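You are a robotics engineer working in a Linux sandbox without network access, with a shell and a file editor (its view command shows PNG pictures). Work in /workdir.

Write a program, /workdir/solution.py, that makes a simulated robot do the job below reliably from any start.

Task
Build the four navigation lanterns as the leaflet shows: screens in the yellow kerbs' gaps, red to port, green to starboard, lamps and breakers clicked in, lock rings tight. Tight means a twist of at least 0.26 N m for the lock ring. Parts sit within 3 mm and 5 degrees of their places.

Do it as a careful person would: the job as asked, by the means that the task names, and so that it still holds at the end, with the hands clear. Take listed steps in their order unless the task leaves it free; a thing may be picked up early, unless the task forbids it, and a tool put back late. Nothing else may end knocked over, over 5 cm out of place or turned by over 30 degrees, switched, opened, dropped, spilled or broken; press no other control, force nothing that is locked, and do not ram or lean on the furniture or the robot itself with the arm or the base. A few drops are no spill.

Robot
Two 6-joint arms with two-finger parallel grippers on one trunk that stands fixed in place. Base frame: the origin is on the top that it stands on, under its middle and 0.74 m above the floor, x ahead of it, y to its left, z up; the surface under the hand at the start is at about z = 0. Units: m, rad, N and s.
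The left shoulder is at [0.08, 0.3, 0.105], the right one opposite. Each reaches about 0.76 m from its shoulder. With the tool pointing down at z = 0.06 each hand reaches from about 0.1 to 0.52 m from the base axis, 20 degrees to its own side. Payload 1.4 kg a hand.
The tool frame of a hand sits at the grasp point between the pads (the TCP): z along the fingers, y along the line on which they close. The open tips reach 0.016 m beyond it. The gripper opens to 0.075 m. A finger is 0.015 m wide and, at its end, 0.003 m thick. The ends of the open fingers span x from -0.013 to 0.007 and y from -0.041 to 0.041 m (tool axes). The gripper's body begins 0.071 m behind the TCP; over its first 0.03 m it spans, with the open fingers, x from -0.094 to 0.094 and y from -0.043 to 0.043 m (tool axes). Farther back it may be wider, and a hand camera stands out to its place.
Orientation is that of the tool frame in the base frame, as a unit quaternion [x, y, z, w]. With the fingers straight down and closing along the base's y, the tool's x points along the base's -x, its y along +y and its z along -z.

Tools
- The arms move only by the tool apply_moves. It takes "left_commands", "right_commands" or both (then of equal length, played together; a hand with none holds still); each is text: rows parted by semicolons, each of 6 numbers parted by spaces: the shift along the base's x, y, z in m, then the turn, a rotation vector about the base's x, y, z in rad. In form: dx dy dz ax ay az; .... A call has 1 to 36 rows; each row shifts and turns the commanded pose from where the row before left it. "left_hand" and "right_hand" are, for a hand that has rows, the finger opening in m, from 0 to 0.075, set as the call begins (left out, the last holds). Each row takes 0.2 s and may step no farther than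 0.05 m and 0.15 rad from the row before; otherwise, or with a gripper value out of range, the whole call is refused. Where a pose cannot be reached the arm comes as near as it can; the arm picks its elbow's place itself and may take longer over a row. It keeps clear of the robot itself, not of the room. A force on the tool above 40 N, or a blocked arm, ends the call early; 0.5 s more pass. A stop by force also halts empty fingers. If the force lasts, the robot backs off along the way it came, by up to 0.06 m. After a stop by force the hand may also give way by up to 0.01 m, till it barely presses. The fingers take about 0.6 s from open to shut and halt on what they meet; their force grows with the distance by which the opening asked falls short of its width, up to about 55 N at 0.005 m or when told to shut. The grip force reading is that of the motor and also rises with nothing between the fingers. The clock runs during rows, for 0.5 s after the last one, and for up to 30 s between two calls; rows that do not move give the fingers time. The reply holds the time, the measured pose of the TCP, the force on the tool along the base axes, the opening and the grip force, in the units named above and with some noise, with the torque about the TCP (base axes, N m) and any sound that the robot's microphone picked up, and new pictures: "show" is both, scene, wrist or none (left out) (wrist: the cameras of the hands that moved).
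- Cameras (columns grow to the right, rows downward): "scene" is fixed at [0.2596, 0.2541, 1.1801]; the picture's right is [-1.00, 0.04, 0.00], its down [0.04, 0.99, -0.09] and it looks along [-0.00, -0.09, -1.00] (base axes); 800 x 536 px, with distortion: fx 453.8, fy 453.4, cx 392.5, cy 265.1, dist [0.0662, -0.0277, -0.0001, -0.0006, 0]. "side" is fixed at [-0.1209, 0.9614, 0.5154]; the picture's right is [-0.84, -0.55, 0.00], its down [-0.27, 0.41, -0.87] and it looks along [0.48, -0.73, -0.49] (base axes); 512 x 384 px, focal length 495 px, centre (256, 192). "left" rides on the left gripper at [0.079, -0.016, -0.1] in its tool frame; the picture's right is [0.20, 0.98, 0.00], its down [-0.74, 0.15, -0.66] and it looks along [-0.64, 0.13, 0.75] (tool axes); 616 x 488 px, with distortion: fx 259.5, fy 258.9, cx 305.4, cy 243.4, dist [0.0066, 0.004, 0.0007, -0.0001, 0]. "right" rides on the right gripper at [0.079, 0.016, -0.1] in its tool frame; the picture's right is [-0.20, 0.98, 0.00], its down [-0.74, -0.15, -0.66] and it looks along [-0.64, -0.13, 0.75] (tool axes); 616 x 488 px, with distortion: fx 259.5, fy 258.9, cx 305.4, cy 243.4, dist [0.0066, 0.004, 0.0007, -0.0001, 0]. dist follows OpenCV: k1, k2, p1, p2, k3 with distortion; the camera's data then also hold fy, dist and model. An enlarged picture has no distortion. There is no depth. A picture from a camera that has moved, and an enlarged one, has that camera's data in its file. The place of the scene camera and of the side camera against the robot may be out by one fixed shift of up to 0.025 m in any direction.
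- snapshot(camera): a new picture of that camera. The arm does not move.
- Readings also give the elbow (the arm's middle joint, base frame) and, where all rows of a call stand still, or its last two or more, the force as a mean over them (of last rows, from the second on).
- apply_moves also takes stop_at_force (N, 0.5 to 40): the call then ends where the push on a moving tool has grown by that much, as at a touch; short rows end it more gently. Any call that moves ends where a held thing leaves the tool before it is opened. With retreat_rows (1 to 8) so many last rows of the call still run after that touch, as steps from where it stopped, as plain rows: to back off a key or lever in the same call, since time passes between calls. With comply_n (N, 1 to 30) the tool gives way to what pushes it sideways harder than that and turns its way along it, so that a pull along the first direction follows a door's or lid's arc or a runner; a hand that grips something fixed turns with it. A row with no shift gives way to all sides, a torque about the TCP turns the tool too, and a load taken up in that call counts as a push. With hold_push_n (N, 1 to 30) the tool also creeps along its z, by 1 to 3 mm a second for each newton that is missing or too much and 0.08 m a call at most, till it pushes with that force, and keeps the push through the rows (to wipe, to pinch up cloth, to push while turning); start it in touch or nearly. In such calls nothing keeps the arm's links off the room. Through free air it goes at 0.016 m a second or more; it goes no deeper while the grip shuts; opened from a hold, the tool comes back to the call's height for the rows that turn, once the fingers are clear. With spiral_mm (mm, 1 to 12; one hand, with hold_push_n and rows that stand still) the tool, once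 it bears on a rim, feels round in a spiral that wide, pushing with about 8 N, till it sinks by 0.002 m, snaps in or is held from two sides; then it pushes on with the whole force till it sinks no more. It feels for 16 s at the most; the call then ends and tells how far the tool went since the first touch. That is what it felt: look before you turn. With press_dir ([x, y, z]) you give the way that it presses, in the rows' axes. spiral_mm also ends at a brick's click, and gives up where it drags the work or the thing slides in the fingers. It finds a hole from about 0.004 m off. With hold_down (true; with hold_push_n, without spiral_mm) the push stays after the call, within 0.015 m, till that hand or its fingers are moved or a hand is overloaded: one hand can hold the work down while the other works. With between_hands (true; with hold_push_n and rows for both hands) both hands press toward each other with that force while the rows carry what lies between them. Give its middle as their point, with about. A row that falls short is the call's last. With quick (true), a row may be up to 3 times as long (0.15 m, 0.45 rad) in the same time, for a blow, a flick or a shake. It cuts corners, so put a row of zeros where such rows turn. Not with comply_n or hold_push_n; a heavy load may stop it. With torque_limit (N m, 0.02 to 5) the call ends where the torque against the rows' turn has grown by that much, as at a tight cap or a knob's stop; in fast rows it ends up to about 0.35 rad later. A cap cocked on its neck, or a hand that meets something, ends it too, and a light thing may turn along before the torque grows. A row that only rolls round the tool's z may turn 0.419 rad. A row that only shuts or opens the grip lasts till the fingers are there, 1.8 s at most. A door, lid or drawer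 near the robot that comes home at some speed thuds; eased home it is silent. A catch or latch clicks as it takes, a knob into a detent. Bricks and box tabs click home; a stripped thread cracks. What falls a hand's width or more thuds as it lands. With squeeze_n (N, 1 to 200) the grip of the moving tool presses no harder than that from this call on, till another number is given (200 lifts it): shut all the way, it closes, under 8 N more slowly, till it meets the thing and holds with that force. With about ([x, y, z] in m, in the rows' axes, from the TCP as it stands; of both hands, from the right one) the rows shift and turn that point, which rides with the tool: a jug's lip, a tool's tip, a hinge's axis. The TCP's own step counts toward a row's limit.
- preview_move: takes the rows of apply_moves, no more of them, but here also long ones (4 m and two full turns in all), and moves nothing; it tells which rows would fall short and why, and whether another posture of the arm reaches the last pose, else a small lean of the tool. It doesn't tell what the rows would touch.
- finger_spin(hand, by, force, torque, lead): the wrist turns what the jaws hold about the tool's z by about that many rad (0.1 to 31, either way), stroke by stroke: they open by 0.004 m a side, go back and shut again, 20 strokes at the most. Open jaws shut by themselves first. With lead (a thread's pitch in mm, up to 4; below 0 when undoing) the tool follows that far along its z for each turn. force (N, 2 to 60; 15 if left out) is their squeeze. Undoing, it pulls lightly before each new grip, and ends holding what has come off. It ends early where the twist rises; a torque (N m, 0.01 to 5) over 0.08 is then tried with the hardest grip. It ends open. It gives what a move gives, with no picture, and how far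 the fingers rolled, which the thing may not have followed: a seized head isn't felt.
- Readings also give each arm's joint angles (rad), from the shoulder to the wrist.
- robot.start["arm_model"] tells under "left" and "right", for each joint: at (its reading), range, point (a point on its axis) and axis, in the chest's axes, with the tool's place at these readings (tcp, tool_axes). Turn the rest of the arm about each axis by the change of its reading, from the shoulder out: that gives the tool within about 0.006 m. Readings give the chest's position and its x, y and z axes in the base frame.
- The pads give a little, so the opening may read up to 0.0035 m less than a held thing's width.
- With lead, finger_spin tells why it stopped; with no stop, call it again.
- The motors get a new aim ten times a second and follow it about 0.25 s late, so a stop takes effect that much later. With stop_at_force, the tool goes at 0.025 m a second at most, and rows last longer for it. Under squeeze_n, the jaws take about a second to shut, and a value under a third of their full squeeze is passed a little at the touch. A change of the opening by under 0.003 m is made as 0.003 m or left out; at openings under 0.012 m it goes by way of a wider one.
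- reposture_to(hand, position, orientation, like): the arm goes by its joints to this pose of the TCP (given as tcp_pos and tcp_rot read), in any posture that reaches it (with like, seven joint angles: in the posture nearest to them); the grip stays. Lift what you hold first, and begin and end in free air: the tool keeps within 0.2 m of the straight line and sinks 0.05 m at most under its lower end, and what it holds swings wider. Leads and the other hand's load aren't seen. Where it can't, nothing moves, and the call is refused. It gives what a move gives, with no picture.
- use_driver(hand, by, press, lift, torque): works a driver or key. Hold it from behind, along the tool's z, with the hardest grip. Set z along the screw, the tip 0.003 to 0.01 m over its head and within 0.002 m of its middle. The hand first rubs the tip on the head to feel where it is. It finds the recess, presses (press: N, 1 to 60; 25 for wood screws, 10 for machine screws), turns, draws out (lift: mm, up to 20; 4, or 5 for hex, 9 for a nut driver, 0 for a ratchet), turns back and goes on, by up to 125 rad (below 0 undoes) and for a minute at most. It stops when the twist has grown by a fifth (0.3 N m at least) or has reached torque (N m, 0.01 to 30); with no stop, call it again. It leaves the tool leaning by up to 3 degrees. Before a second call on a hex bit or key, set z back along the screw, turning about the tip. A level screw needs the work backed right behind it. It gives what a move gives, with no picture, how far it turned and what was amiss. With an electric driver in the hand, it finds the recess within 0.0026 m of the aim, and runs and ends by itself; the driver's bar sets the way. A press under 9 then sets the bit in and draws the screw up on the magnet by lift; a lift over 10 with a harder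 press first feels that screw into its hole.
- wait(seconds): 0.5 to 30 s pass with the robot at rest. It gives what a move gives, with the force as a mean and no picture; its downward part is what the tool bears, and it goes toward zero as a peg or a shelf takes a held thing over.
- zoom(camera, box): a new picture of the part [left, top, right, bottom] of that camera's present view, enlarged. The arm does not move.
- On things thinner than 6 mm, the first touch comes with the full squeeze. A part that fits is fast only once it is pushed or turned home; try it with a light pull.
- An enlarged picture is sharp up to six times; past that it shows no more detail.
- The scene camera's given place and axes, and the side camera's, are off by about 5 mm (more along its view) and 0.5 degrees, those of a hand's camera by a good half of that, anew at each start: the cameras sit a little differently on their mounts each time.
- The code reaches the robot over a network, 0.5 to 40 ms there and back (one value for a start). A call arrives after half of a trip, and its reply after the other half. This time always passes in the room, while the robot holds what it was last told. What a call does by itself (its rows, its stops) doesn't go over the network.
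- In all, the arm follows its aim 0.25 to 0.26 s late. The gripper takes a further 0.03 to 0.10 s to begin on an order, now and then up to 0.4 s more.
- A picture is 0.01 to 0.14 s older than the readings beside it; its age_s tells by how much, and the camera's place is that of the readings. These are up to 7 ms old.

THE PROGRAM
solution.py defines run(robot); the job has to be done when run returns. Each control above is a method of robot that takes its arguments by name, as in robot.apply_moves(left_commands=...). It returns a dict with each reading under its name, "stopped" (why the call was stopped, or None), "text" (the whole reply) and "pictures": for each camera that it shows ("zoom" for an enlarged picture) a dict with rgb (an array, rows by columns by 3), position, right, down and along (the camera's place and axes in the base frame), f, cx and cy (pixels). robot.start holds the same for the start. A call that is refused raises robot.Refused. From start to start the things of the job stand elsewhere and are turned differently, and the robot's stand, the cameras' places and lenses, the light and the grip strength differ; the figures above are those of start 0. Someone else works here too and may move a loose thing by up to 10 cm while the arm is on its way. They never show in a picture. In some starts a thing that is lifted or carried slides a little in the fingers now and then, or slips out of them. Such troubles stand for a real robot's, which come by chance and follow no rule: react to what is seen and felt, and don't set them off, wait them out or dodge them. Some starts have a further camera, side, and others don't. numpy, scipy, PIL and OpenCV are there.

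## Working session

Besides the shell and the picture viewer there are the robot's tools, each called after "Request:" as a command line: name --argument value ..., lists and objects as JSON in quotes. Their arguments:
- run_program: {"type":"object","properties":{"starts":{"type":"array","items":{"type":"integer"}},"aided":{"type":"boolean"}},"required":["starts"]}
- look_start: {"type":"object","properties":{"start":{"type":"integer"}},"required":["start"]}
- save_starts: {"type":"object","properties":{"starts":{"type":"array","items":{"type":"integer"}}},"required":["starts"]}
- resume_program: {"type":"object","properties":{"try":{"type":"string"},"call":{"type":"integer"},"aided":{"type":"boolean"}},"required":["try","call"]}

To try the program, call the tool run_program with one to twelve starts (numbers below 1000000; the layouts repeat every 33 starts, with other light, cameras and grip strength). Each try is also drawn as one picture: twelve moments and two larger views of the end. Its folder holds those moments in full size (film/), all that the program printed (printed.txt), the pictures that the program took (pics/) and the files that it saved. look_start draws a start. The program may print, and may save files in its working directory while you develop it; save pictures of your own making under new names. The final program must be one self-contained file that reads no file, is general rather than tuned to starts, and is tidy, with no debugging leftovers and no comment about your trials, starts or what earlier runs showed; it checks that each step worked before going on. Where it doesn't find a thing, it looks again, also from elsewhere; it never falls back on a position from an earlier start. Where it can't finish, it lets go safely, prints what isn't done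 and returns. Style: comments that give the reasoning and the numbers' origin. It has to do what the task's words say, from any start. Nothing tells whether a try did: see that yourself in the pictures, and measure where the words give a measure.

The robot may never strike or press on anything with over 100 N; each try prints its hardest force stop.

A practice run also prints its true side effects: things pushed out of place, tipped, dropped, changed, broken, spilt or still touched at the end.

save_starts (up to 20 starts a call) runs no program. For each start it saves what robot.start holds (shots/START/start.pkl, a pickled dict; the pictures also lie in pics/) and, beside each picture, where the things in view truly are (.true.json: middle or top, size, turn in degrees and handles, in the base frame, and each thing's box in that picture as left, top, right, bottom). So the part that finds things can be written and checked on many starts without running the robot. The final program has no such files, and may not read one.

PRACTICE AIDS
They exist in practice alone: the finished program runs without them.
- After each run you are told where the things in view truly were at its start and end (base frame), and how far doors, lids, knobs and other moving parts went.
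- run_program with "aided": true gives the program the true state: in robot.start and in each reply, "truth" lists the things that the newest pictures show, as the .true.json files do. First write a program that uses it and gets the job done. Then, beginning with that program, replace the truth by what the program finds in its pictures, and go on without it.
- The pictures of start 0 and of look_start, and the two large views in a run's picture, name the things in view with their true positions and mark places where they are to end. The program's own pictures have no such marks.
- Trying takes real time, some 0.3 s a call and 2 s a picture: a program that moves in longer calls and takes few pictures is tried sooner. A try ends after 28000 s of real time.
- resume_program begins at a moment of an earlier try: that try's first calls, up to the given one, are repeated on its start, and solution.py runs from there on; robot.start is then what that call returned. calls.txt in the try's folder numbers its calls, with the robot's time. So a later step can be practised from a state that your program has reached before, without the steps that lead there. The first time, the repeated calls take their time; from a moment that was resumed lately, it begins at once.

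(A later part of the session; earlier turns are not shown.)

```bash
cd /workdir && cat x1.py; echo ------; cat x2.py; echo -----; cat t8.py; echo ----; cat t12.py; echo; cat dev.py build.py common.py
```

```text
def jac(q):
    return np.array([step_between(forward(q),forward(q+1e-5*e))/1e-5 for e in np.eye(6)]).T
def run(robot):
    rig=Rig(robot);b=bench0();H=Hands(rig,b);a,r=H.arms
    H.park(r);b.calibrate(a);LOG=[]
    def st(arm,T,tag,t='',q=False):
        if not q: print('  ',tag,s6(step_between(arm.tool(),T)),arm.read('ft_force'),arm.read('moment'),arm.read('gripper_width'),extra(t))
        LOG.append((inverse(arm.aim)-arm.joints(),-jac(arm.joints()).T@np.r_[arm.read('ft_force'),arm.read('moment')]))
    def safe(arm,*a,**k):
        try: return arm.send(*a,**k)
        except Stopped as s: return rig.readings['text']
    for yaw,tilt in((-.5,.5),(-1.9,.4),(.3,.7)):
        P=b.on_bar(0,-.078,.018)@shift(y=-.02)@turn(2,yaw)@turn(1,-tilt)@DOWN@shift(-.002,0,-.016)
        H.travel(a,raised(P,.02),opening=.004)
        for dz in(.005,-.004,-.008,-.012,-.016,-.02): t=safe(a,[a.aim_for(raised(P,dz))],pause=2);st(a,P,'k',t,True)
        a.follow([raised(P,.02)])
    A=np.array(LOG);K=(A[:,1]**2).sum(0)/(A[:,0]*A[:,1]).sum(0);print('K',K,np.abs(A[:,1]).max(0),(A[:,0]-A[:,1]/K).std(0)/DEG)
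    print(np.c_[A[:,0,1:5]/DEG,A[:,1,1:5]]);K=np.array([80,80,80,40,40,15.])
    def press(arm,T,F,F0=0):
        q=arm.joints_for(T);d=jac(q).T@[0,0,-1,0,0,0]/K
        return safe(arm,[forward(q+arm.lead+d*f) for f in np.linspace(F0,F,4)[1:]])
    def move(part,end):
        while True:
            R=H.route(part,[end]);tr=R[0]
            print(part,[(t.arm,round(part.kind.leans[t.grip]/DEG),round(t.cost,1),t.end.pose[:2,3]) for t in R])
            arm=H.arms[tr.arm];H.pick(part,tr);T=H.line_up(arm,tr)
            if tr.end is end: return arm,T
            arm.follow(line_between(raised(T,LOOK_RISE),raised(T,.004),.008)+[raised(T,.002),T,raised(T,-.001)]);st(arm,T,'down')
            pose=T@arm.held.pose;H.release(arm,pose,LOOK_RISE);truth(rig,part.kind.name,pose[:3,3])
    def bring(part,seat,rise,stn,to=.02):
        arm,T=move(part,Place(seat,rise,station=stn))
        arm.follow(line_between(raised(T,rise),raised(T,to),.006));return arm,T
    def click(arm,part,seat,T):
        H.release(arm,seat,.022);truth(rig,part.kind.name,seat[:3,3])
        P=T.copy();P[:3,3]=0;low=carry(P,[[.007,0,.016],[-.003,0,.016]]);tip=low[low[:,2].argmin()] if np.ptp(low[:,2])>.001 else low.mean(0)
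        P[:3,3]=carry(seat,[0,0,part.shape.height])-tip
        arm.set_fingers(.004,200);arm.settle(raised(P,.008),.001);arm.follow([raised(P,.005),raised(P,.002),P]);st(arm,P,'touch')
        for F in range(4,38,3):
            t=press(arm,P,F,max(F-3,0));st(arm,P,F,t)
            if extra(t):break
        t=press(arm,P,3,F);st(arm,P,'eased',t);arm.follow([raised(P,.03)]);part.built=True;truth(rig,part.kind.name,seat[:3,3])
    lamp=b.parts[0]
    seat=b.on_bar(0,z=.027);arm,T=bring(lamp,seat,.022,0,-.001);st(arm,T,'lamp in');click(arm,lamp,seat,T)
    H.park(a);b.calibrate(r)
    p=b.parts[16];seat=b.on_bar(1,HOLDER_X,z=.022);arm,T=bring(p,seat,.018,1,-.001);st(arm,T,'br in');click(arm,p,seat,T)
    p=b.parts[10];seat=b.on_bar(2,z=NECK_TOP);arm,T=bring(p,seat,.042,2,-.002);st(arm,T,'lens');H.release(arm,seat,.045);p.built=True
    p=b.parts[12];seat=b.on_bar(2,z=.033);arm,T=bring(p,seat,.06,2,-.003);st(arm,T,'ring')
    yaw0=heading_of(seat[:3,3]-FOOT[arm.side]);G=p.kind.grips[0]
    at=lambda ang,dz=0:raised(seat,dz)@turn(2,yaw0+ang*DEG)@G
    arm.set_fingers(.07);arm.held=None
    now=wrap(heading_of(-T[:3,0])-yaw0)/DEG;z=0
    for stroke in range(9):
        arm.follow([at(x,z+.001) for x in np.linspace(now,60,18)],pause=1);arm.follow([at(60,z)]);arm.set_fingers(0,30)
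        for x in range(60,-60,-30):
            t=safe(arm,[arm.aim_for(at(y,z-.003)) for y in np.linspace(x,x-30,5)[1:]]);now=x-30;st(arm,at(now,0),f's{stroke} {now}',t)
            if abs(arm.read('moment')[2])>.25:break
        if abs(arm.read('moment')[2])>.25:
            for k in range(25):
                now-=3;t=safe(arm,[arm.aim_for(at(now,z-.001))]);st(arm,at(now,0),f'tight {now}',t)
                if extra(t) or abs(arm.read('moment')[2])>2.5:break
            break
        z=-step_between(arm.tool(),at(now,0))[2]
        arm.follow([at(now,z)]);arm.set_fingers(.07);truth(rig,'ring',seat[:3,3])
    arm.follow([arm.tool()]);arm.set_fingers(.07);truth(rig,'ring',seat[:3,3])
    arm.follow(line_between(arm.tool(),raised(arm.tool(),.06),.01))
------
def run(robot):
    rig=Rig(robot);arms=[Arm(rig,s) for s in FOOT];out=[]
    F=[-0.7,2.3,0.9,0,0]
    for a,sg in zip(arms,(1,-1)):
        a.swing([np.r_[a.joints()[0],F],np.r_[1.75*sg,F]],pause=1)
    r=rig.call('snapshot',camera='scene');H,W=r['pictures']['scene']['rgb'].shape[:2]
    out.append({k:v for k,v in rig.readings.items() if k.startswith(('left_','right_'))})
    for j in range(4):
        for i in range(4):
            rig.call('zoom',camera='scene',box=[int(i*W/4),int(j*H/4),int((i+1)*W/4),int((j+1)*H/4)])
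    for a,sg in zip(arms,(1,-1)):
        a.swing([np.r_[0.3*sg,F]],pause=1)
    rig.call('snapshot',camera='scene')
    out.append({k:v for k,v in rig.readings.items() if k.startswith(('left_','right_'))})
    pickle.dump(out,open('readings.pkl','wb'))
-----
from dev import *
exec(open('x0.py').read())
class R: start=pickle.load(open('shots/0/start.pkl','rb'))
import time
rig=Rig(R);b=bench0();H=Hands(rig,b)
for p,seat,rise in [(b.parts[k],b.on_bar(k,z=.027),.022) for k in range(4)]+[(b.parts[4+k],b.on_bar(s,z=NECK_TOP)@turn(2,a*DEG),.038) for k,(s,a) in enumerate(((0,-124),(3,124),(1,180),(2,0)))]:
    t=time.time()
    try: Rr=H.route(p,[Place(seat,rise,station=0)]);print(p,[(int(t.arm),round(p.kind.leans[t.grip]/DEG),float(round(t.cost,1)),t.end.pose[:2,3]) for t in Rr],round(time.time()-t,2))
    except Trouble as e: print(e)
----
from fake import *
exec(open('/tmp/g0.py').read())
import time
ims=[];out={}
for s in range(12):
    F=Fake(f'runs/012_start{s}');rig=Rig(F);v=rig.picture('scene');t=time.time()
    T,sc=rough_bar(v,shift(.35,0),.5)
    z=rig.picture('scene',zoom_box(v,carry(T,[(x,y,0) for x in BOARD[:2] for y in BOARD[2:]]),6))
    fit=fit_pose([z],BAR,T,T,[5*MM,5*MM,25*MM,.05*DEG,.05*DEG,2*DEG],np.array([8,5,3,2,1,1])*MM)
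    print(s,round(sc,2),show6(T),show6(fit.pose),round(fit.support,2),fit.count,round(time.time()-t,1),v.pose[:3,3],v.focal[0])
    out[s]=fit.pose
    im=v.sample(v.project(level_grid(fit.pose,-.5,.55,-.9,.9,.003)),.3)[::-1,::-1].astype(np.uint8).copy()
    for x in np.arange(-.5,.55,.1): cv2.line(im,(0,int((.55-x)/.003)),(8,int((.55-x)/.003)),(255,0,0) if abs(x)>.01 else (0,0,255),1)
    ims.append(im)
pickle.dump(out,open('/tmp/bars.pkl','wb'))
cv2.imwrite('/tmp/m1.png',np.vstack([np.hstack(ims[k:k+3]) for k in range(0,12,3)])[:,:,::-1])

import pickle,glob,json,sys,os
exec(''.join(open(f).read() for f in sorted(glob.glob('/workdir/src/[a-y]_*.py'))))
np.set_printoptions(precision=2,suppress=True,linewidth=190)
from montage import montage
def draw(view,shape,T,hidden=None,im=None,col=(0,255,0),k=2):
    if im is None: im=cv2.resize((255*(view.rgb[:,:,::-1]/255.)**.7).astype(np.uint8),None,fx=k,fy=k,interpolation=cv2.INTER_CUBIC)
    for a in outline_in(view,shape,T,hidden)[1]: cv2.circle(im,tuple(np.round((a+.5)*k-.5).astype(int)),1,col,-1)
    return im
def show6(T): 
    s=six_of(T);return np.r_[s[:3]*1000,s[3:]/DEG]
import glob,sys
src=''.join(open(f).read() for f in sorted(glob.glob('/workdir/src/[a-y]_*.py')))
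for f in sys.argv[1:]: src+='\n\n'+open(f).read()
open('/workdir/solution.py','w').write(src)
compile(src,'solution.py','exec')
import numpy as np, cv2, pickle, json, glob
def load_start(s): return pickle.load(open(f'/workdir/shots/{s}/start.pkl','rb'))
def load_true(s,cam='scene'): return json.load(open(f'/workdir/shots/{s}/pics/000_{cam}.true.json'))['things']
def load_pic(path):
    d=json.load(open(path.replace('.png','.json')))
    for k in ('position','right','down','along'): d[k]=np.array(d[k],float)
    d['rgb']=cv2.imread(path)[:,:,::-1].copy()
    return d
def project(p,P):
    P=np.asarray(P,float); sh=P.shape[:-1]
    d=P.reshape(-1,3)-p['position']
    z=d@p['along']; x=d@p['right']/z; y=d@p['down']/z
    if p.get('dist') is not None:
        k1,k2,p1,p2,k3=p['dist']; r2=x*x+y*y
        g=1+k1*r2+k2*r2*r2+k3*r2**3
        x,y=x*g+2*p1*x*y+p2*(r2+2*x*x), y*g+p1*(r2+2*y*y)+2*p2*x*y
    return np.stack([p['f']*x+p['cx'],p.get('fy',p['f'])*y+p['cy']],-1).reshape(sh+(2,))
def topview(p,x0,x1,y0,y1,res,z=0.0):
    xs=np.arange(x1,x0,-res); ys=np.arange(y1,y0,-res)
    X,Y=np.meshgrid(xs,ys,indexing='ij')
    uv=project(p,np.stack([X,Y,np.full_like(X,z)],-1)).astype(np.float32)
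    return cv2.remap(p['rgb'],uv[...,0],uv[...,1],cv2.INTER_CUBIC)
from scipy.spatial.transform import Rotation as Rot
from scipy.optimize import least_squares
def moved(p,x):
    R=Rot.from_rotvec(x[3:6]).as_matrix();q=dict(p)
    q['position']=p['position']+x[:3]
    for k in('right','down','along'):q[k]=R@p[k]
    return q
def hull_pts(t):
    c=np.array(t['centre']);a=np.linspace(0,2*np.pi,48)
    if 'lens' in t['name']: return np.vstack([c+np.c_[r*np.cos(a),r*np.sin(a),0*a+z] for r,z in((.024,-.025),(.021,.025))])
    if 'ring' in t['name']: return np.vstack([c+np.c_[r*np.cos(a),r*np.sin(a),0*a+z] for r,z in((.029,-.007),(.029,.007))])
def true_scene(s):
    p=load_start(s)['pictures']['scene'];T=[t for t in load_true(s) if 'box' in t]
    def res(x):
        q=moved(p,x);o=[]
        for t in T:
            b=t['box'];u=np.array([(b[0]+b[2])/2,(b[1]+b[3])/2]);h=hull_pts(t)
            if h is None: v=project(q,t['centre'])
            else: w=project(q,h);v=(w.min(0)+w.max(0))/2
            o+=list((u-v)*(1 if h is not None else .5))
        return np.r_[o,x[:3]/.03,x[3:]/.02]
    r=least_squares(res,np.zeros(6),loss='soft_l1',f_scale=.4,x_scale=.01);return r.x,np.median(np.abs(r.fun))
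```

View /workdir/start0/pics/000_scene.png

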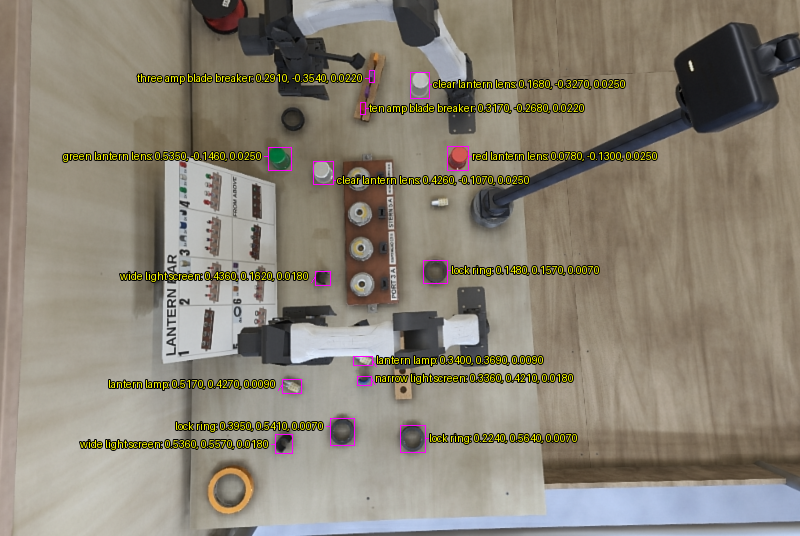

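```bash
cd /workdir && ls; ls runs; ls runs/011_start0 | head -30; ls /tmp/*.pkl; timeout 300 python t14.py 1 2 3 4
```

```text
ba.py
barfit.py
build.py
common.py
dev.py
errm.py
exp.py
fake.py
kin.py
lib0.py
montage.py
pics
runs
shots
solution.py
src
start0
t1.py
t10.py
t11.py
t12.py
t13.py
t14.py
t15.py
t2.py
t3.py
t4.py
t5.py
t6.py
t7.py
t8.py
t9.py
tmp
x0.py
x1.py
x2.py
003_start0
004_start0
005_start0
006_start0
007_start0
008_start0
009_start0
010_start0
011_start0
012_start0
012_start1
012_start10
012_start11
012_start2
012_start3
012_start4
012_start5
012_start6
012_start7
012_start8
012_start9
calls.txt
film
film.png
fit001_locate.jpg
fit002_hold.jpg
fit003_locate.jpg
fit004_hold.jpg
fit005_locate.jpg
fit006_hold.jpg
fit007_locate.jpg
fit008_hold.jpg
fit009_locate.jpg
fit010_hold.jpg
fit011_locate.jpg
fit012_hold.jpg
pics
printed.txt
solution.py
/tmp/bars.pkl
leaflet [ 0.17  0.02 -0.04 -0.01 -0.05] 27.937351937529034 256.014
1 10.0 19
   blaloc 0.68/0.6 REST, blaloc 0.68/0.7 REST, blaloc 0.93/0.8, blaloc 0.95/0.9, blaloc 0.96/0.9, blaloc 0.96/0.9, blawid 0.92/1.0 L-0.86, blunar 0.88/0.8 L-0.24, clelen 0.96/1.0, grelen 0.95/1.0, gremed 0.93/1.0 L-0.03, purbre 0.53/1.0, redbre 0.88/1.0, redlen 0.71/0.6 REST, redlen 0.91/1.0, whilam 0.72/1.0, whilam 0.76/1.0, whilam 0.78/1.0, whilam 0.83/1.0
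leaflet [0.17 0.03 0.01 0.   0.03] 30.171887338539243 324.621
2 9.8 18
   blaloc 0.73/0.5 REST, blaloc 0.93/0.8, blaloc 0.95/0.9, blaloc 0.95/0.9, blaloc 0.95/0.9, blawid 0.53/0.9 L-0.79, blawid 0.56/0.6 L-1.00 REST, blawid 0.92/0.9 L-0.90, blunar 0.87/0.8 L-0.22, clelen 0.96/1.0, clelen 0.97/1.0, grelen 0.47/1.0, orabre 0.87/0.9, purbre 0.82/1.0, purbre 0.89/1.0, redlen 0.79/0.6 REST, whilam 0.81/0.9, whilam 0.81/0.9 REST
leaflet [ 0.21 -0.07 -0.02 -0.02  0.03] 27.0779152448328 326.403
3 9.9 19
   blaloc 0.47/0.7 REST, blaloc 0.89/0.7, blaloc 0.92/0.8, blaloc 0.93/0.8, blaloc 0.93/0.9, blawid 0.84/0.9 L-0.91, blawid 0.86/1.0 L-0.90, clelen 0.97/1.0, clelen 0.98/1.0, grelen 0.98/1.0, gremed 0.70/1.0 L-0.03, orabre 0.85/0.9, purbre 0.88/1.0, purbre 0.90/0.9, redbre 0.87/0.9, redlen 0.83/1.0, whilam 0.53/1.0, whilam 0.68/1.0, whilam 0.79/1.0
leaflet [ 0.16  0.04 -0.02 -0.01  0.02] 27.421689921911295 317.493
4 8.9 20
   blaloc 0.89/0.8, blaloc 0.91/0.8, blaloc 0.92/0.8, blaloc 0.92/0.8, blawid 0.90/0.9 L-0.85, blawid 0.92/0.9 L-0.82, blunar 0.84/0.7 L-0.44, clelen 0.97/1.0, clelen 0.97/1.0, grelen 0.93/1.0, gremed 0.77/0.9 L-0.12, orabre 0.87/0.9, purbre 0.75/1.0, purbre 0.77/1.0, redbre 0.86/0.9, redlen 0.84/1.0, whilam 0.76/0.8, whilam 0.78/0.8, whilam 0.79/0.9, whilam 0.79/1.0
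```

```bash
cd /workdir && grep -v settle runs/011_start0/printed.txt | cut -c1-200 | sed -n '28,140p'
```

```text
   3 locate 0.62 134 [-2.15  1.05  1.36  0.21  0.36  0.12]
   at grip [-0.53 -0.3  -1.05 -0.04  0.21 -0.07]
   gripped 0.0166 0.018000000000000002 26.0 [-0.44 -1.01 -0.48  0.03  0.15 -0.3 ]
   4 hold 0.56 100 [ 0.78 -0.47  2.91 -3.61  0.28  2.68]
   down [-1.76  1.65 -5.94  1.08  0.41 -0.37] [0.6, 1.6, 3.8] [0.09, 0.03, 0.01] 0.0166 ['']
   TRUTH {'name': 'lantern lamp', 'centre': [0.171, 0.067, 0.021], 'yaw': 143.0, 'tilt': 0, 'foot_top_z': [0.0, 0.042]}
lamp [(np.int64(0), 0, np.float64(7.2), array([0.33, 0.18]))]
   5 locate 0.52 138 [ 1.91  1.59  0.9  -0.26 -0.24  0.26]
   at grip [-0.7  -0.41 -2.14  0.49  0.4   0.23]
   gripped 0.0166 0.018000000000000002 26.7 [-0.05 -0.3  -1.61  0.26  0.29  0.07]
   6 hold 0.72 98 [-0.36 -0.29  0.3  -0.14 -0.85 -0.05]
   sight [0.14 1.28 0.04 0.05 0.01 0.17] 0.89 612
   lamp in [ 0.15 -0.09 -2.18 -0.29  0.35  0.  ] [1.6, 0.5, 5.1] [-0.05, -0.03, 0.0] 0.0166 ['']
   TRUTH {'name': 'lantern lamp', 'centre': [0.334, 0.185, 0.049], 'yaw': -176.0, 'tilt': 0, 'foot_top_z': [0.028, 0.07]}
   touch [-0.94 -1.01 -1.37  0.19  0.23  0.02] [-0.1, -0.3, 3.1] [0.03, 0.07, 0.05] 0.0035 ['']
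   4 [-0.18 -0.36 -0.99  0.03  0.15  0.13] [1.3, -0.5, 3.9] [-0.03, 0.01, 0.01] 0.0035 []
   7 [-0.09 -0.   -0.56  0.06  0.25  0.35] [2.5, 0.5, 7.5] [0.03, 0.03, -0.02] 0.0035 []
   10 [-0.   -0.65 -0.22  0.01  0.04  0.24] [0.6, 0.1, 9.4] [0.03, 0.05, 0.0] 0.0035 []
   13 [ 0.16 -0.28  0.15 -0.14 -0.04  0.35] [2.5, -0.4, 12.4] [-0.01, 0.03, -0.01] 0.0035 []
   16 [ 0.63 -0.19  0.92 -0.16 -0.15  0.46] [1.1, 0.4, 13.5] [-0.01, 0.04, -0.01] 0.0035 []
   19 [-0.19 -0.37  1.88 -0.19 -0.26  0.34] [0.2, -0.1, 15.5] [0.02, 0.03, 0.0] 0.0035 ['heard: snap']
   eased [-0.22 -1.05 -0.26 -0.24 -0.02  0.35] [-0.2, -0.2, 2.4] [0.02, 0.01, 0.04] 0.0035 []
   TRUTH {'name': 'lantern lamp', 'centre': [0.334, 0.185, 0.047], 'yaw': -176.0, 'tilt': 0, 'foot_top_z': [0.026, 0.068]}
red breaker [(np.int64(1), 6, np.float64(8.5), array([0.28, 0.09]))]
   7 locate 0.73 93 [ 0.46 -2.79 -0.84  0.22  0.25 -0.56]
   at grip [ 1.14 -0.05 -5.37 -0.1   0.6  -0.08]
   gripped 0.0192 0.02 32.6 [ 1.91 -0.36 -4.25 -0.11  0.49 -0.08]
   8 hold 0.72 50 [ 0.64 -0.34 -0.85 -0.4   3.55 -0.89]
   sight [-1.41  1.21  0.29 -0.06 -0.04  0.1 ] 0.94 661
   br in [ 0.06  0.06 -0.36 -0.36 -0.39  0.23] [1.5, 2.4, 2.4] [-0.07, 0.02, 0.0] 0.0192 ['']
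   TRUTH {'name': 'ten amp blade breaker', 'centre': [0.278, 0.095, 0.04], 'yaw': -89.0, 'tilt': 0, 'foot_top_z': [0.023, 0.057]}
   touch [ 0.3   0.3  -2.21 -0.25  0.07  0.24] [1.8, 4.6, 3.7] [-0.01, 0.01, -0.01] 0.0042 ['']
   4 [ 0.48  0.32 -1.01 -0.25  0.07  0.24] [-1.3, -0.7, 4.2] [-0.01, 0.04, 0.01] 0.0042 []
   7 [ 0.57  0.42 -0.51 -0.25  0.07  0.24] [-0.3, -0.9, 6.3] [0.01, 0.01, -0.03] 0.0042 []
   10 [ 0.55  0.43 -0.11 -0.37 -0.16  0.34] [0.2, 1.0, 10.0] [-0.03, 0.0, -0.02] 0.0042 []
   13 [ 0.84  0.42  0.43 -0.13 -0.27  0.25] [-0.4, -1.6, 11.4] [0.04, -0.03, 0.03] 0.0042 []
   16 [ 2.11  0.12  1.57 -0.11 -0.61  0.14] [2.3, 2.1, 16.2] [-0.03, 0.04, 0.0] 0.0042 ['heard: snap']
   eased [ 0.85  0.42 -0.6  -0.35 -0.38  0.23] [3.6, 4.9, 6.8] [-0.07, 0.06, -0.01] 0.0042 []
   TRUTH {'name': 'ten amp blade breaker', 'centre': [0.278, 0.095, 0.039], 'yaw': -89.0, 'tilt': 0, 'foot_top_z': [0.022, 0.056]}
clear lens [(np.int64(1), 14, np.float64(7.3), array([0.33, 0.  ]))]
   9 locate 0.92 320 [ 0.54 -1.9   0.4   0.09 -0.38 -0.  ]
   at grip [ 0.65 -0.83 -6.56 -0.59  0.61  0.02]
   gripped 0.041 0.042 16.2 [ 1.11 -0.22 -4.94 -0.56  0.39  0.02]
   10 hold 0.95 278 [ 1.09 -0.02 -0.01 -0.12  0.02 -0.2 ]
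   sight [-0.99  1.53 -0.03 -0.06 -0.05  0.09] 0.91 582
   lens [ 0.02  0.02 -0.24  0.17 -0.07  0.15] [2.6, 1.7, 3.8] [-0.02, -0.04, -0.01] 0.0413 ['']
lock ring [(np.int64(0), 0, np.float64(7.8), array([0.33, 0.  ]))]
   11 locate 0.66 295 [-0.17 -2.52 -0.14  0.5   0.25  0.17]
   at grip [-0.48 -1.31 -0.29  0.17 -0.01  0.01]
   gripped 0.0573 0.058 21.4 [-0.2  -2.58  0.66  0.03 -0.06  0.27]
   12 hold 0.85 278 [ 0.4  -0.16 -0.75  0.38  0.25 -0.33]
   sight [ 0.4   1.11  0.2   0.15 -0.01  0.14] 0.85 619
   ring [ 0.1   0.39 -0.72  0.25  0.28  0.36] [3.8, -3.0, 2.1] [0.1, 0.05, 0.03] 0.0573 ['']
   s0 30 [ 1.87 -0.3  -1.67  0.27  0.05 -0.16] [2.6, -1.5, 1.7] [0.06, -0.05, 0.08] 0.057 []
   s0 0 [ 1.5  -1.27 -1.43  0.08  0.   -0.32] [-4.5, 4.8, 0.3] [0.05, -0.04, 0.11] 0.057 []
   s0 -30 [ 0.67 -1.53 -1.71  0.07  0.12 -0.4 ] [5.3, -6.0, 3.5] [0.16, 0.15, 0.09] 0.057 []
   s0 -60 [-0.26 -1.7  -1.14  0.08  0.07 -0.56] [-0.4, 1.0, 2.3] [-0.03, 0.01, 0.09] 0.057 []
   TRUTH {'name': 'lock ring', 'centre': [0.334, 0.005, 0.039], 'yaw': -69.0, 'tilt': 0, 'foot_top_z': [0.032, 0.046]}
   s1 30 [ 3.28 -1.08  0.46 -0.25 -0.33 -0.17] [-4.2, 4.4, -0.2] [0.15, 0.13, 0.06] 0.057 []
   s1 0 [ 2.7  -2.63  0.66 -0.67 -0.29 -0.12] [-5.9, 6.4, -0.1] [-0.02, -0.14, 0.04] 0.057 []
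   s1 -30 [ 0.73 -3.48  0.53 -0.56  0.05 -0.4 ] [-3.5, 2.2, -0.6] [0.19, -0.48, 0.11] 0.057 []
   s1 -60 [-1.02 -3.37  0.54 -0.69  0.34 -0.55] [-1.2, 1.4, 0.7] [0.1, -0.08, 0.13] 0.057 []
   TRUTH {'name': 'lock ring', 'centre': [0.334, 0.005, 0.039], 'yaw': 172.0, 'tilt': 0, 'foot_top_z': [0.032, 0.046]}
   s2 30 [ 3.36 -2.3   1.41 -0.42 -0.77 -0.41] [-5.0, 6.1, -0.5] [0.21, -0.25, 0.11] 0.057 []
   s2 0 [ 3.1  -3.3   1.09 -0.76 -0.5  -0.38] [3.9, -4.4, 2.1] [0.2, -0.4, 0.09] 0.057 []
   s2 -30 [ 0.52 -4.75  1.03 -0.97  0.08 -0.56] [4.2, -6.8, 1.2] [0.22, 0.01, 0.11] 0.057 []
   s2 -60 [-0.98 -3.98  1.49 -1.14  0.57 -0.44] [6.2, -7.1, 2.3] [0.26, 0.19, 0.12] 0.057 []
   TRUTH {'name': 'lock ring', 'centre': [0.334, 0.005, 0.038], 'yaw': 52.0, 'tilt': 0, 'foot_top_z': [0.031, 0.045]}
   s3 30 [ 3.06 -2.17  3.23 -0.24 -0.34 -0.17] [-4.3, 3.1, -0.1] [0.27, -0.09, 0.08] 0.057 []
   s3 0 [ 2.96 -3.25  3.35 -0.67 -0.29 -0.12] [-2.5, 3.6, 0.5] [0.04, -0.11, 0.08] 0.057 []
   s3 -30 [ 1.14 -4.17  3.49 -1.03 -0.16 -0.57] [-4.9, 5.4, -0.4] [0.06, -0.59, 0.14] 0.057 []
   s3 -60 [-1.14 -4.07  3.49 -0.7   0.18 -0.55] [-4.0, 5.0, 0.4] [-0.06, -0.35, 0.14] 0.057 []
   TRUTH {'name': 'lock ring', 'centre': [0.334, 0.005, 0.037], 'yaw': -67.0, 'tilt': 0, 'foot_top_z': [0.03, 0.044]}
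   s4 30 [ 3.5  -1.57  4.8  -0.28 -0.55 -0.41] [1.4, -2.1, 1.2] [0.4, -0.06, 0.14] 0.057 []
   s4 0 [ 2.35 -3.23  4.82 -0.71 -0.4  -0.38] [5.2, -6.4, 2.5] [0.29, -0.16, 0.13] 0.057 []
   s4 -30 [ 1.21 -3.71  5.16 -0.89  0.02 -0.49] [3.6, -3.3, 1.6] [-0.15, -0.13, 0.11] 0.057 []
   s4 -60 [-0.8  -3.61  4.91 -0.78  0.27 -0.39] [3.5, -3.4, 2.4] [0.12, 0.11, 0.1] 0.057 []
   TRUTH {'name': 'lock ring', 'centre': [0.334, 0.005, 0.037], 'yaw': 174.0, 'tilt': 0, 'foot_top_z': [0.03, 0.044]}
   s5 30 [ 3.49 -1.53  5.98 -0.23 -0.22 -0.17] [-2.5, 2.9, -0.6] [0.23, -0.13, 0.06] 0.057 []
   s5 0 [ 2.84 -2.6   6.04 -0.38 -0.16 -0.48] [-3.4, 3.2, 0.5] [0.14, -0.22, 0.1] 0.057 []
   s5 -30 [ 0.99 -3.23  6.26 -0.8  -0.05 -0.56] [0.1, -0.8, 0.7] [0.02, -0.13, 0.08] 0.057 []
   s5 -60 [-0.81 -3.14  5.61 -0.5   0.47 -0.29] [4.9, -7.1, 3.2] [0.31, 0.39, 0.13] 0.057 []
   TRUTH {'name': 'lock ring', 'centre': [0.334, 0.005, 0.036], 'yaw': 54.0, 'tilt': 0, 'foot_top_z': [0.029, 0.043]}
   s6 30 [ 0.13  0.15  5.54  0.4  -0.13 -4.21] [5.4, -3.8, 1.5] [-0.01, 0.18, 0.5] 0.057 []
   tight 27 [ 0.54 -0.34  5.4   0.16 -0.48 -5.15] [-0.9, 0.0, 0.9] [-0.04, -0.01, 0.88] 0.057 []
   tight 24 [ 0.07  0.21  5.31  0.2  -0.42 -6.18] [6.0, -4.3, 1.4] [-0.17, 0.22, 0.97] 0.057 []
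   tight 21 [-0.1   0.15  5.54  0.28 -0.26 -6.73] [-0.2, -2.2, 0.6] [0.21, 0.11, 0.95] 0.057 []
   tight 18 [ 1.17 -0.28  5.74  0.36 -0.71 -6.26] [0.8, 0.0, -0.3] [0.09, 0.03, 0.83] 0.0573 []
   tight 15 [ 2.1  -1.06  5.97 -0.01 -0.71 -4.3 ] [-6.4, 6.5, 0.0] [0.04, -0.09, 0.64] 0.0573 []
   tight 12 [ 1.4  -0.58  5.77  0.06 -0.34 -3.26] [-2.0, 2.3, 0.4] [0.26, -0.03, 0.44] 0.057 []
   tight 9 [ 0.43 -0.11  5.84  0.26 -0.2  -4.7 ] [2.4, -2.8, 0.2] [-0.1, 0.1, 0.74] 0.057 []
   tight 6 [ 0.03  0.25  5.98  0.32 -0.14 -5.77] [0.7, -0.7, 0.7] [0.19, 0.03, 0.84] 0.057 []
   tight 3 [-0.37  0.5   5.85  0.45 -0.   -6.23] [-2.4, 0.3, 0.0] [0.24, -0.02, 0.91] 0.057 []
   tight 0 [-0.15  0.45  6.03  0.16 -0.09 -4.8 ] [0.8, -0.6, 1.7] [0.17, -0.08, 0.63] 0.057 []
   tight -3 [ 0.49 -0.19  6.05  0.12 -0.14 -3.74] [-1.5, 1.6, -0.7] [-0.14, 0.07, 0.63] 0.057 []
   tight -6 [ 0.31  0.01  6.21  0.4  -0.18 -5.46] [-2.3, 2.6, 0.6] [0.12, -0.22, 0.81] 0.057 []
   tight -9 [-0.73  1.33  5.68  0.44  0.25 -5.41] [2.0, -2.3, 1.2] [0.07, 0.02, 0.77] 0.057 []
   tight -12 [-0.97  2.01  5.94  0.7   0.06 -5.6 ] [-1.0, -0.6, 0.8] [0.2, -0.25, 0.85] 0.057 []
   tight -15 [-2.02  4.28  5.78  1.37  0.49 -3.86] [2.6, -3.5, 1.3] [0.15, 0.03, 0.53] 0.057 []
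   tight -18 [-2.39  5.43  5.61  1.36  0.69 -3.57] [-0.6, -0.1, 0.6] [-0.04, 0.04, 0.58] 0.0566 []
   tight -21 [-2.63  6.71  5.65  1.73  0.66 -4.15] [2.3, -2.0, 1.9] [0.06, -0.25, 0.63] 0.0566 []
   tight -24 [-2.91  8.33  5.22  2.09  0.86 -2.12] [3.6, -6.6, 0.8] [0.01, -0.05, 0.35] 0.0554 []
   tight -27 [-2.46  9.11  5.52  2.5   1.05 -3.04] [-2.4, 1.9, -0.1] [0.01, -0.13, 0.54] 0.055 []
   tight -30 [-3.71 10.78  5.17  2.92  1.05 -1.06] [4.4, -8.5, 2.3] [0.1, -0.01, 0.24] 0.0534 []
   tight -33 [-2.65 12.85  5.43  3.09  0.8   0.43] [1.4, -2.6, 3.4] [-0.02, 0.03, -0.12] 0.0518 []
   tight -36 [-2.03 14.36  5.06  3.25  0.56  0.74] [5.9, -10.3, 2.4] [0.11, 0.11, 0.06] 0.0502 []
   tight -39 [-1.59 14.99  5.5   3.44  0.6  -0.3 ] [-4.8, 3.6, -0.1] [-0.04, -0.25, 0.04] 0.0496 []
   tight -42 [ 1.75 31.81  5.43  7.19  0.14  1.53] [-4.3, 6.6, -1.7] [-0.09, -0.03, -0.07] 0.0 ['stopped in row 1 (left hand): the held thing left the tool; the commanded pose is now the measured one'
   TRUTH {'name': 'lock ring', 'centre': [0.334, 0.005, 0.036], 'yaw': 33.0, 'tilt': 0, 'foot_top_z': [0.029, 0.043]}
```

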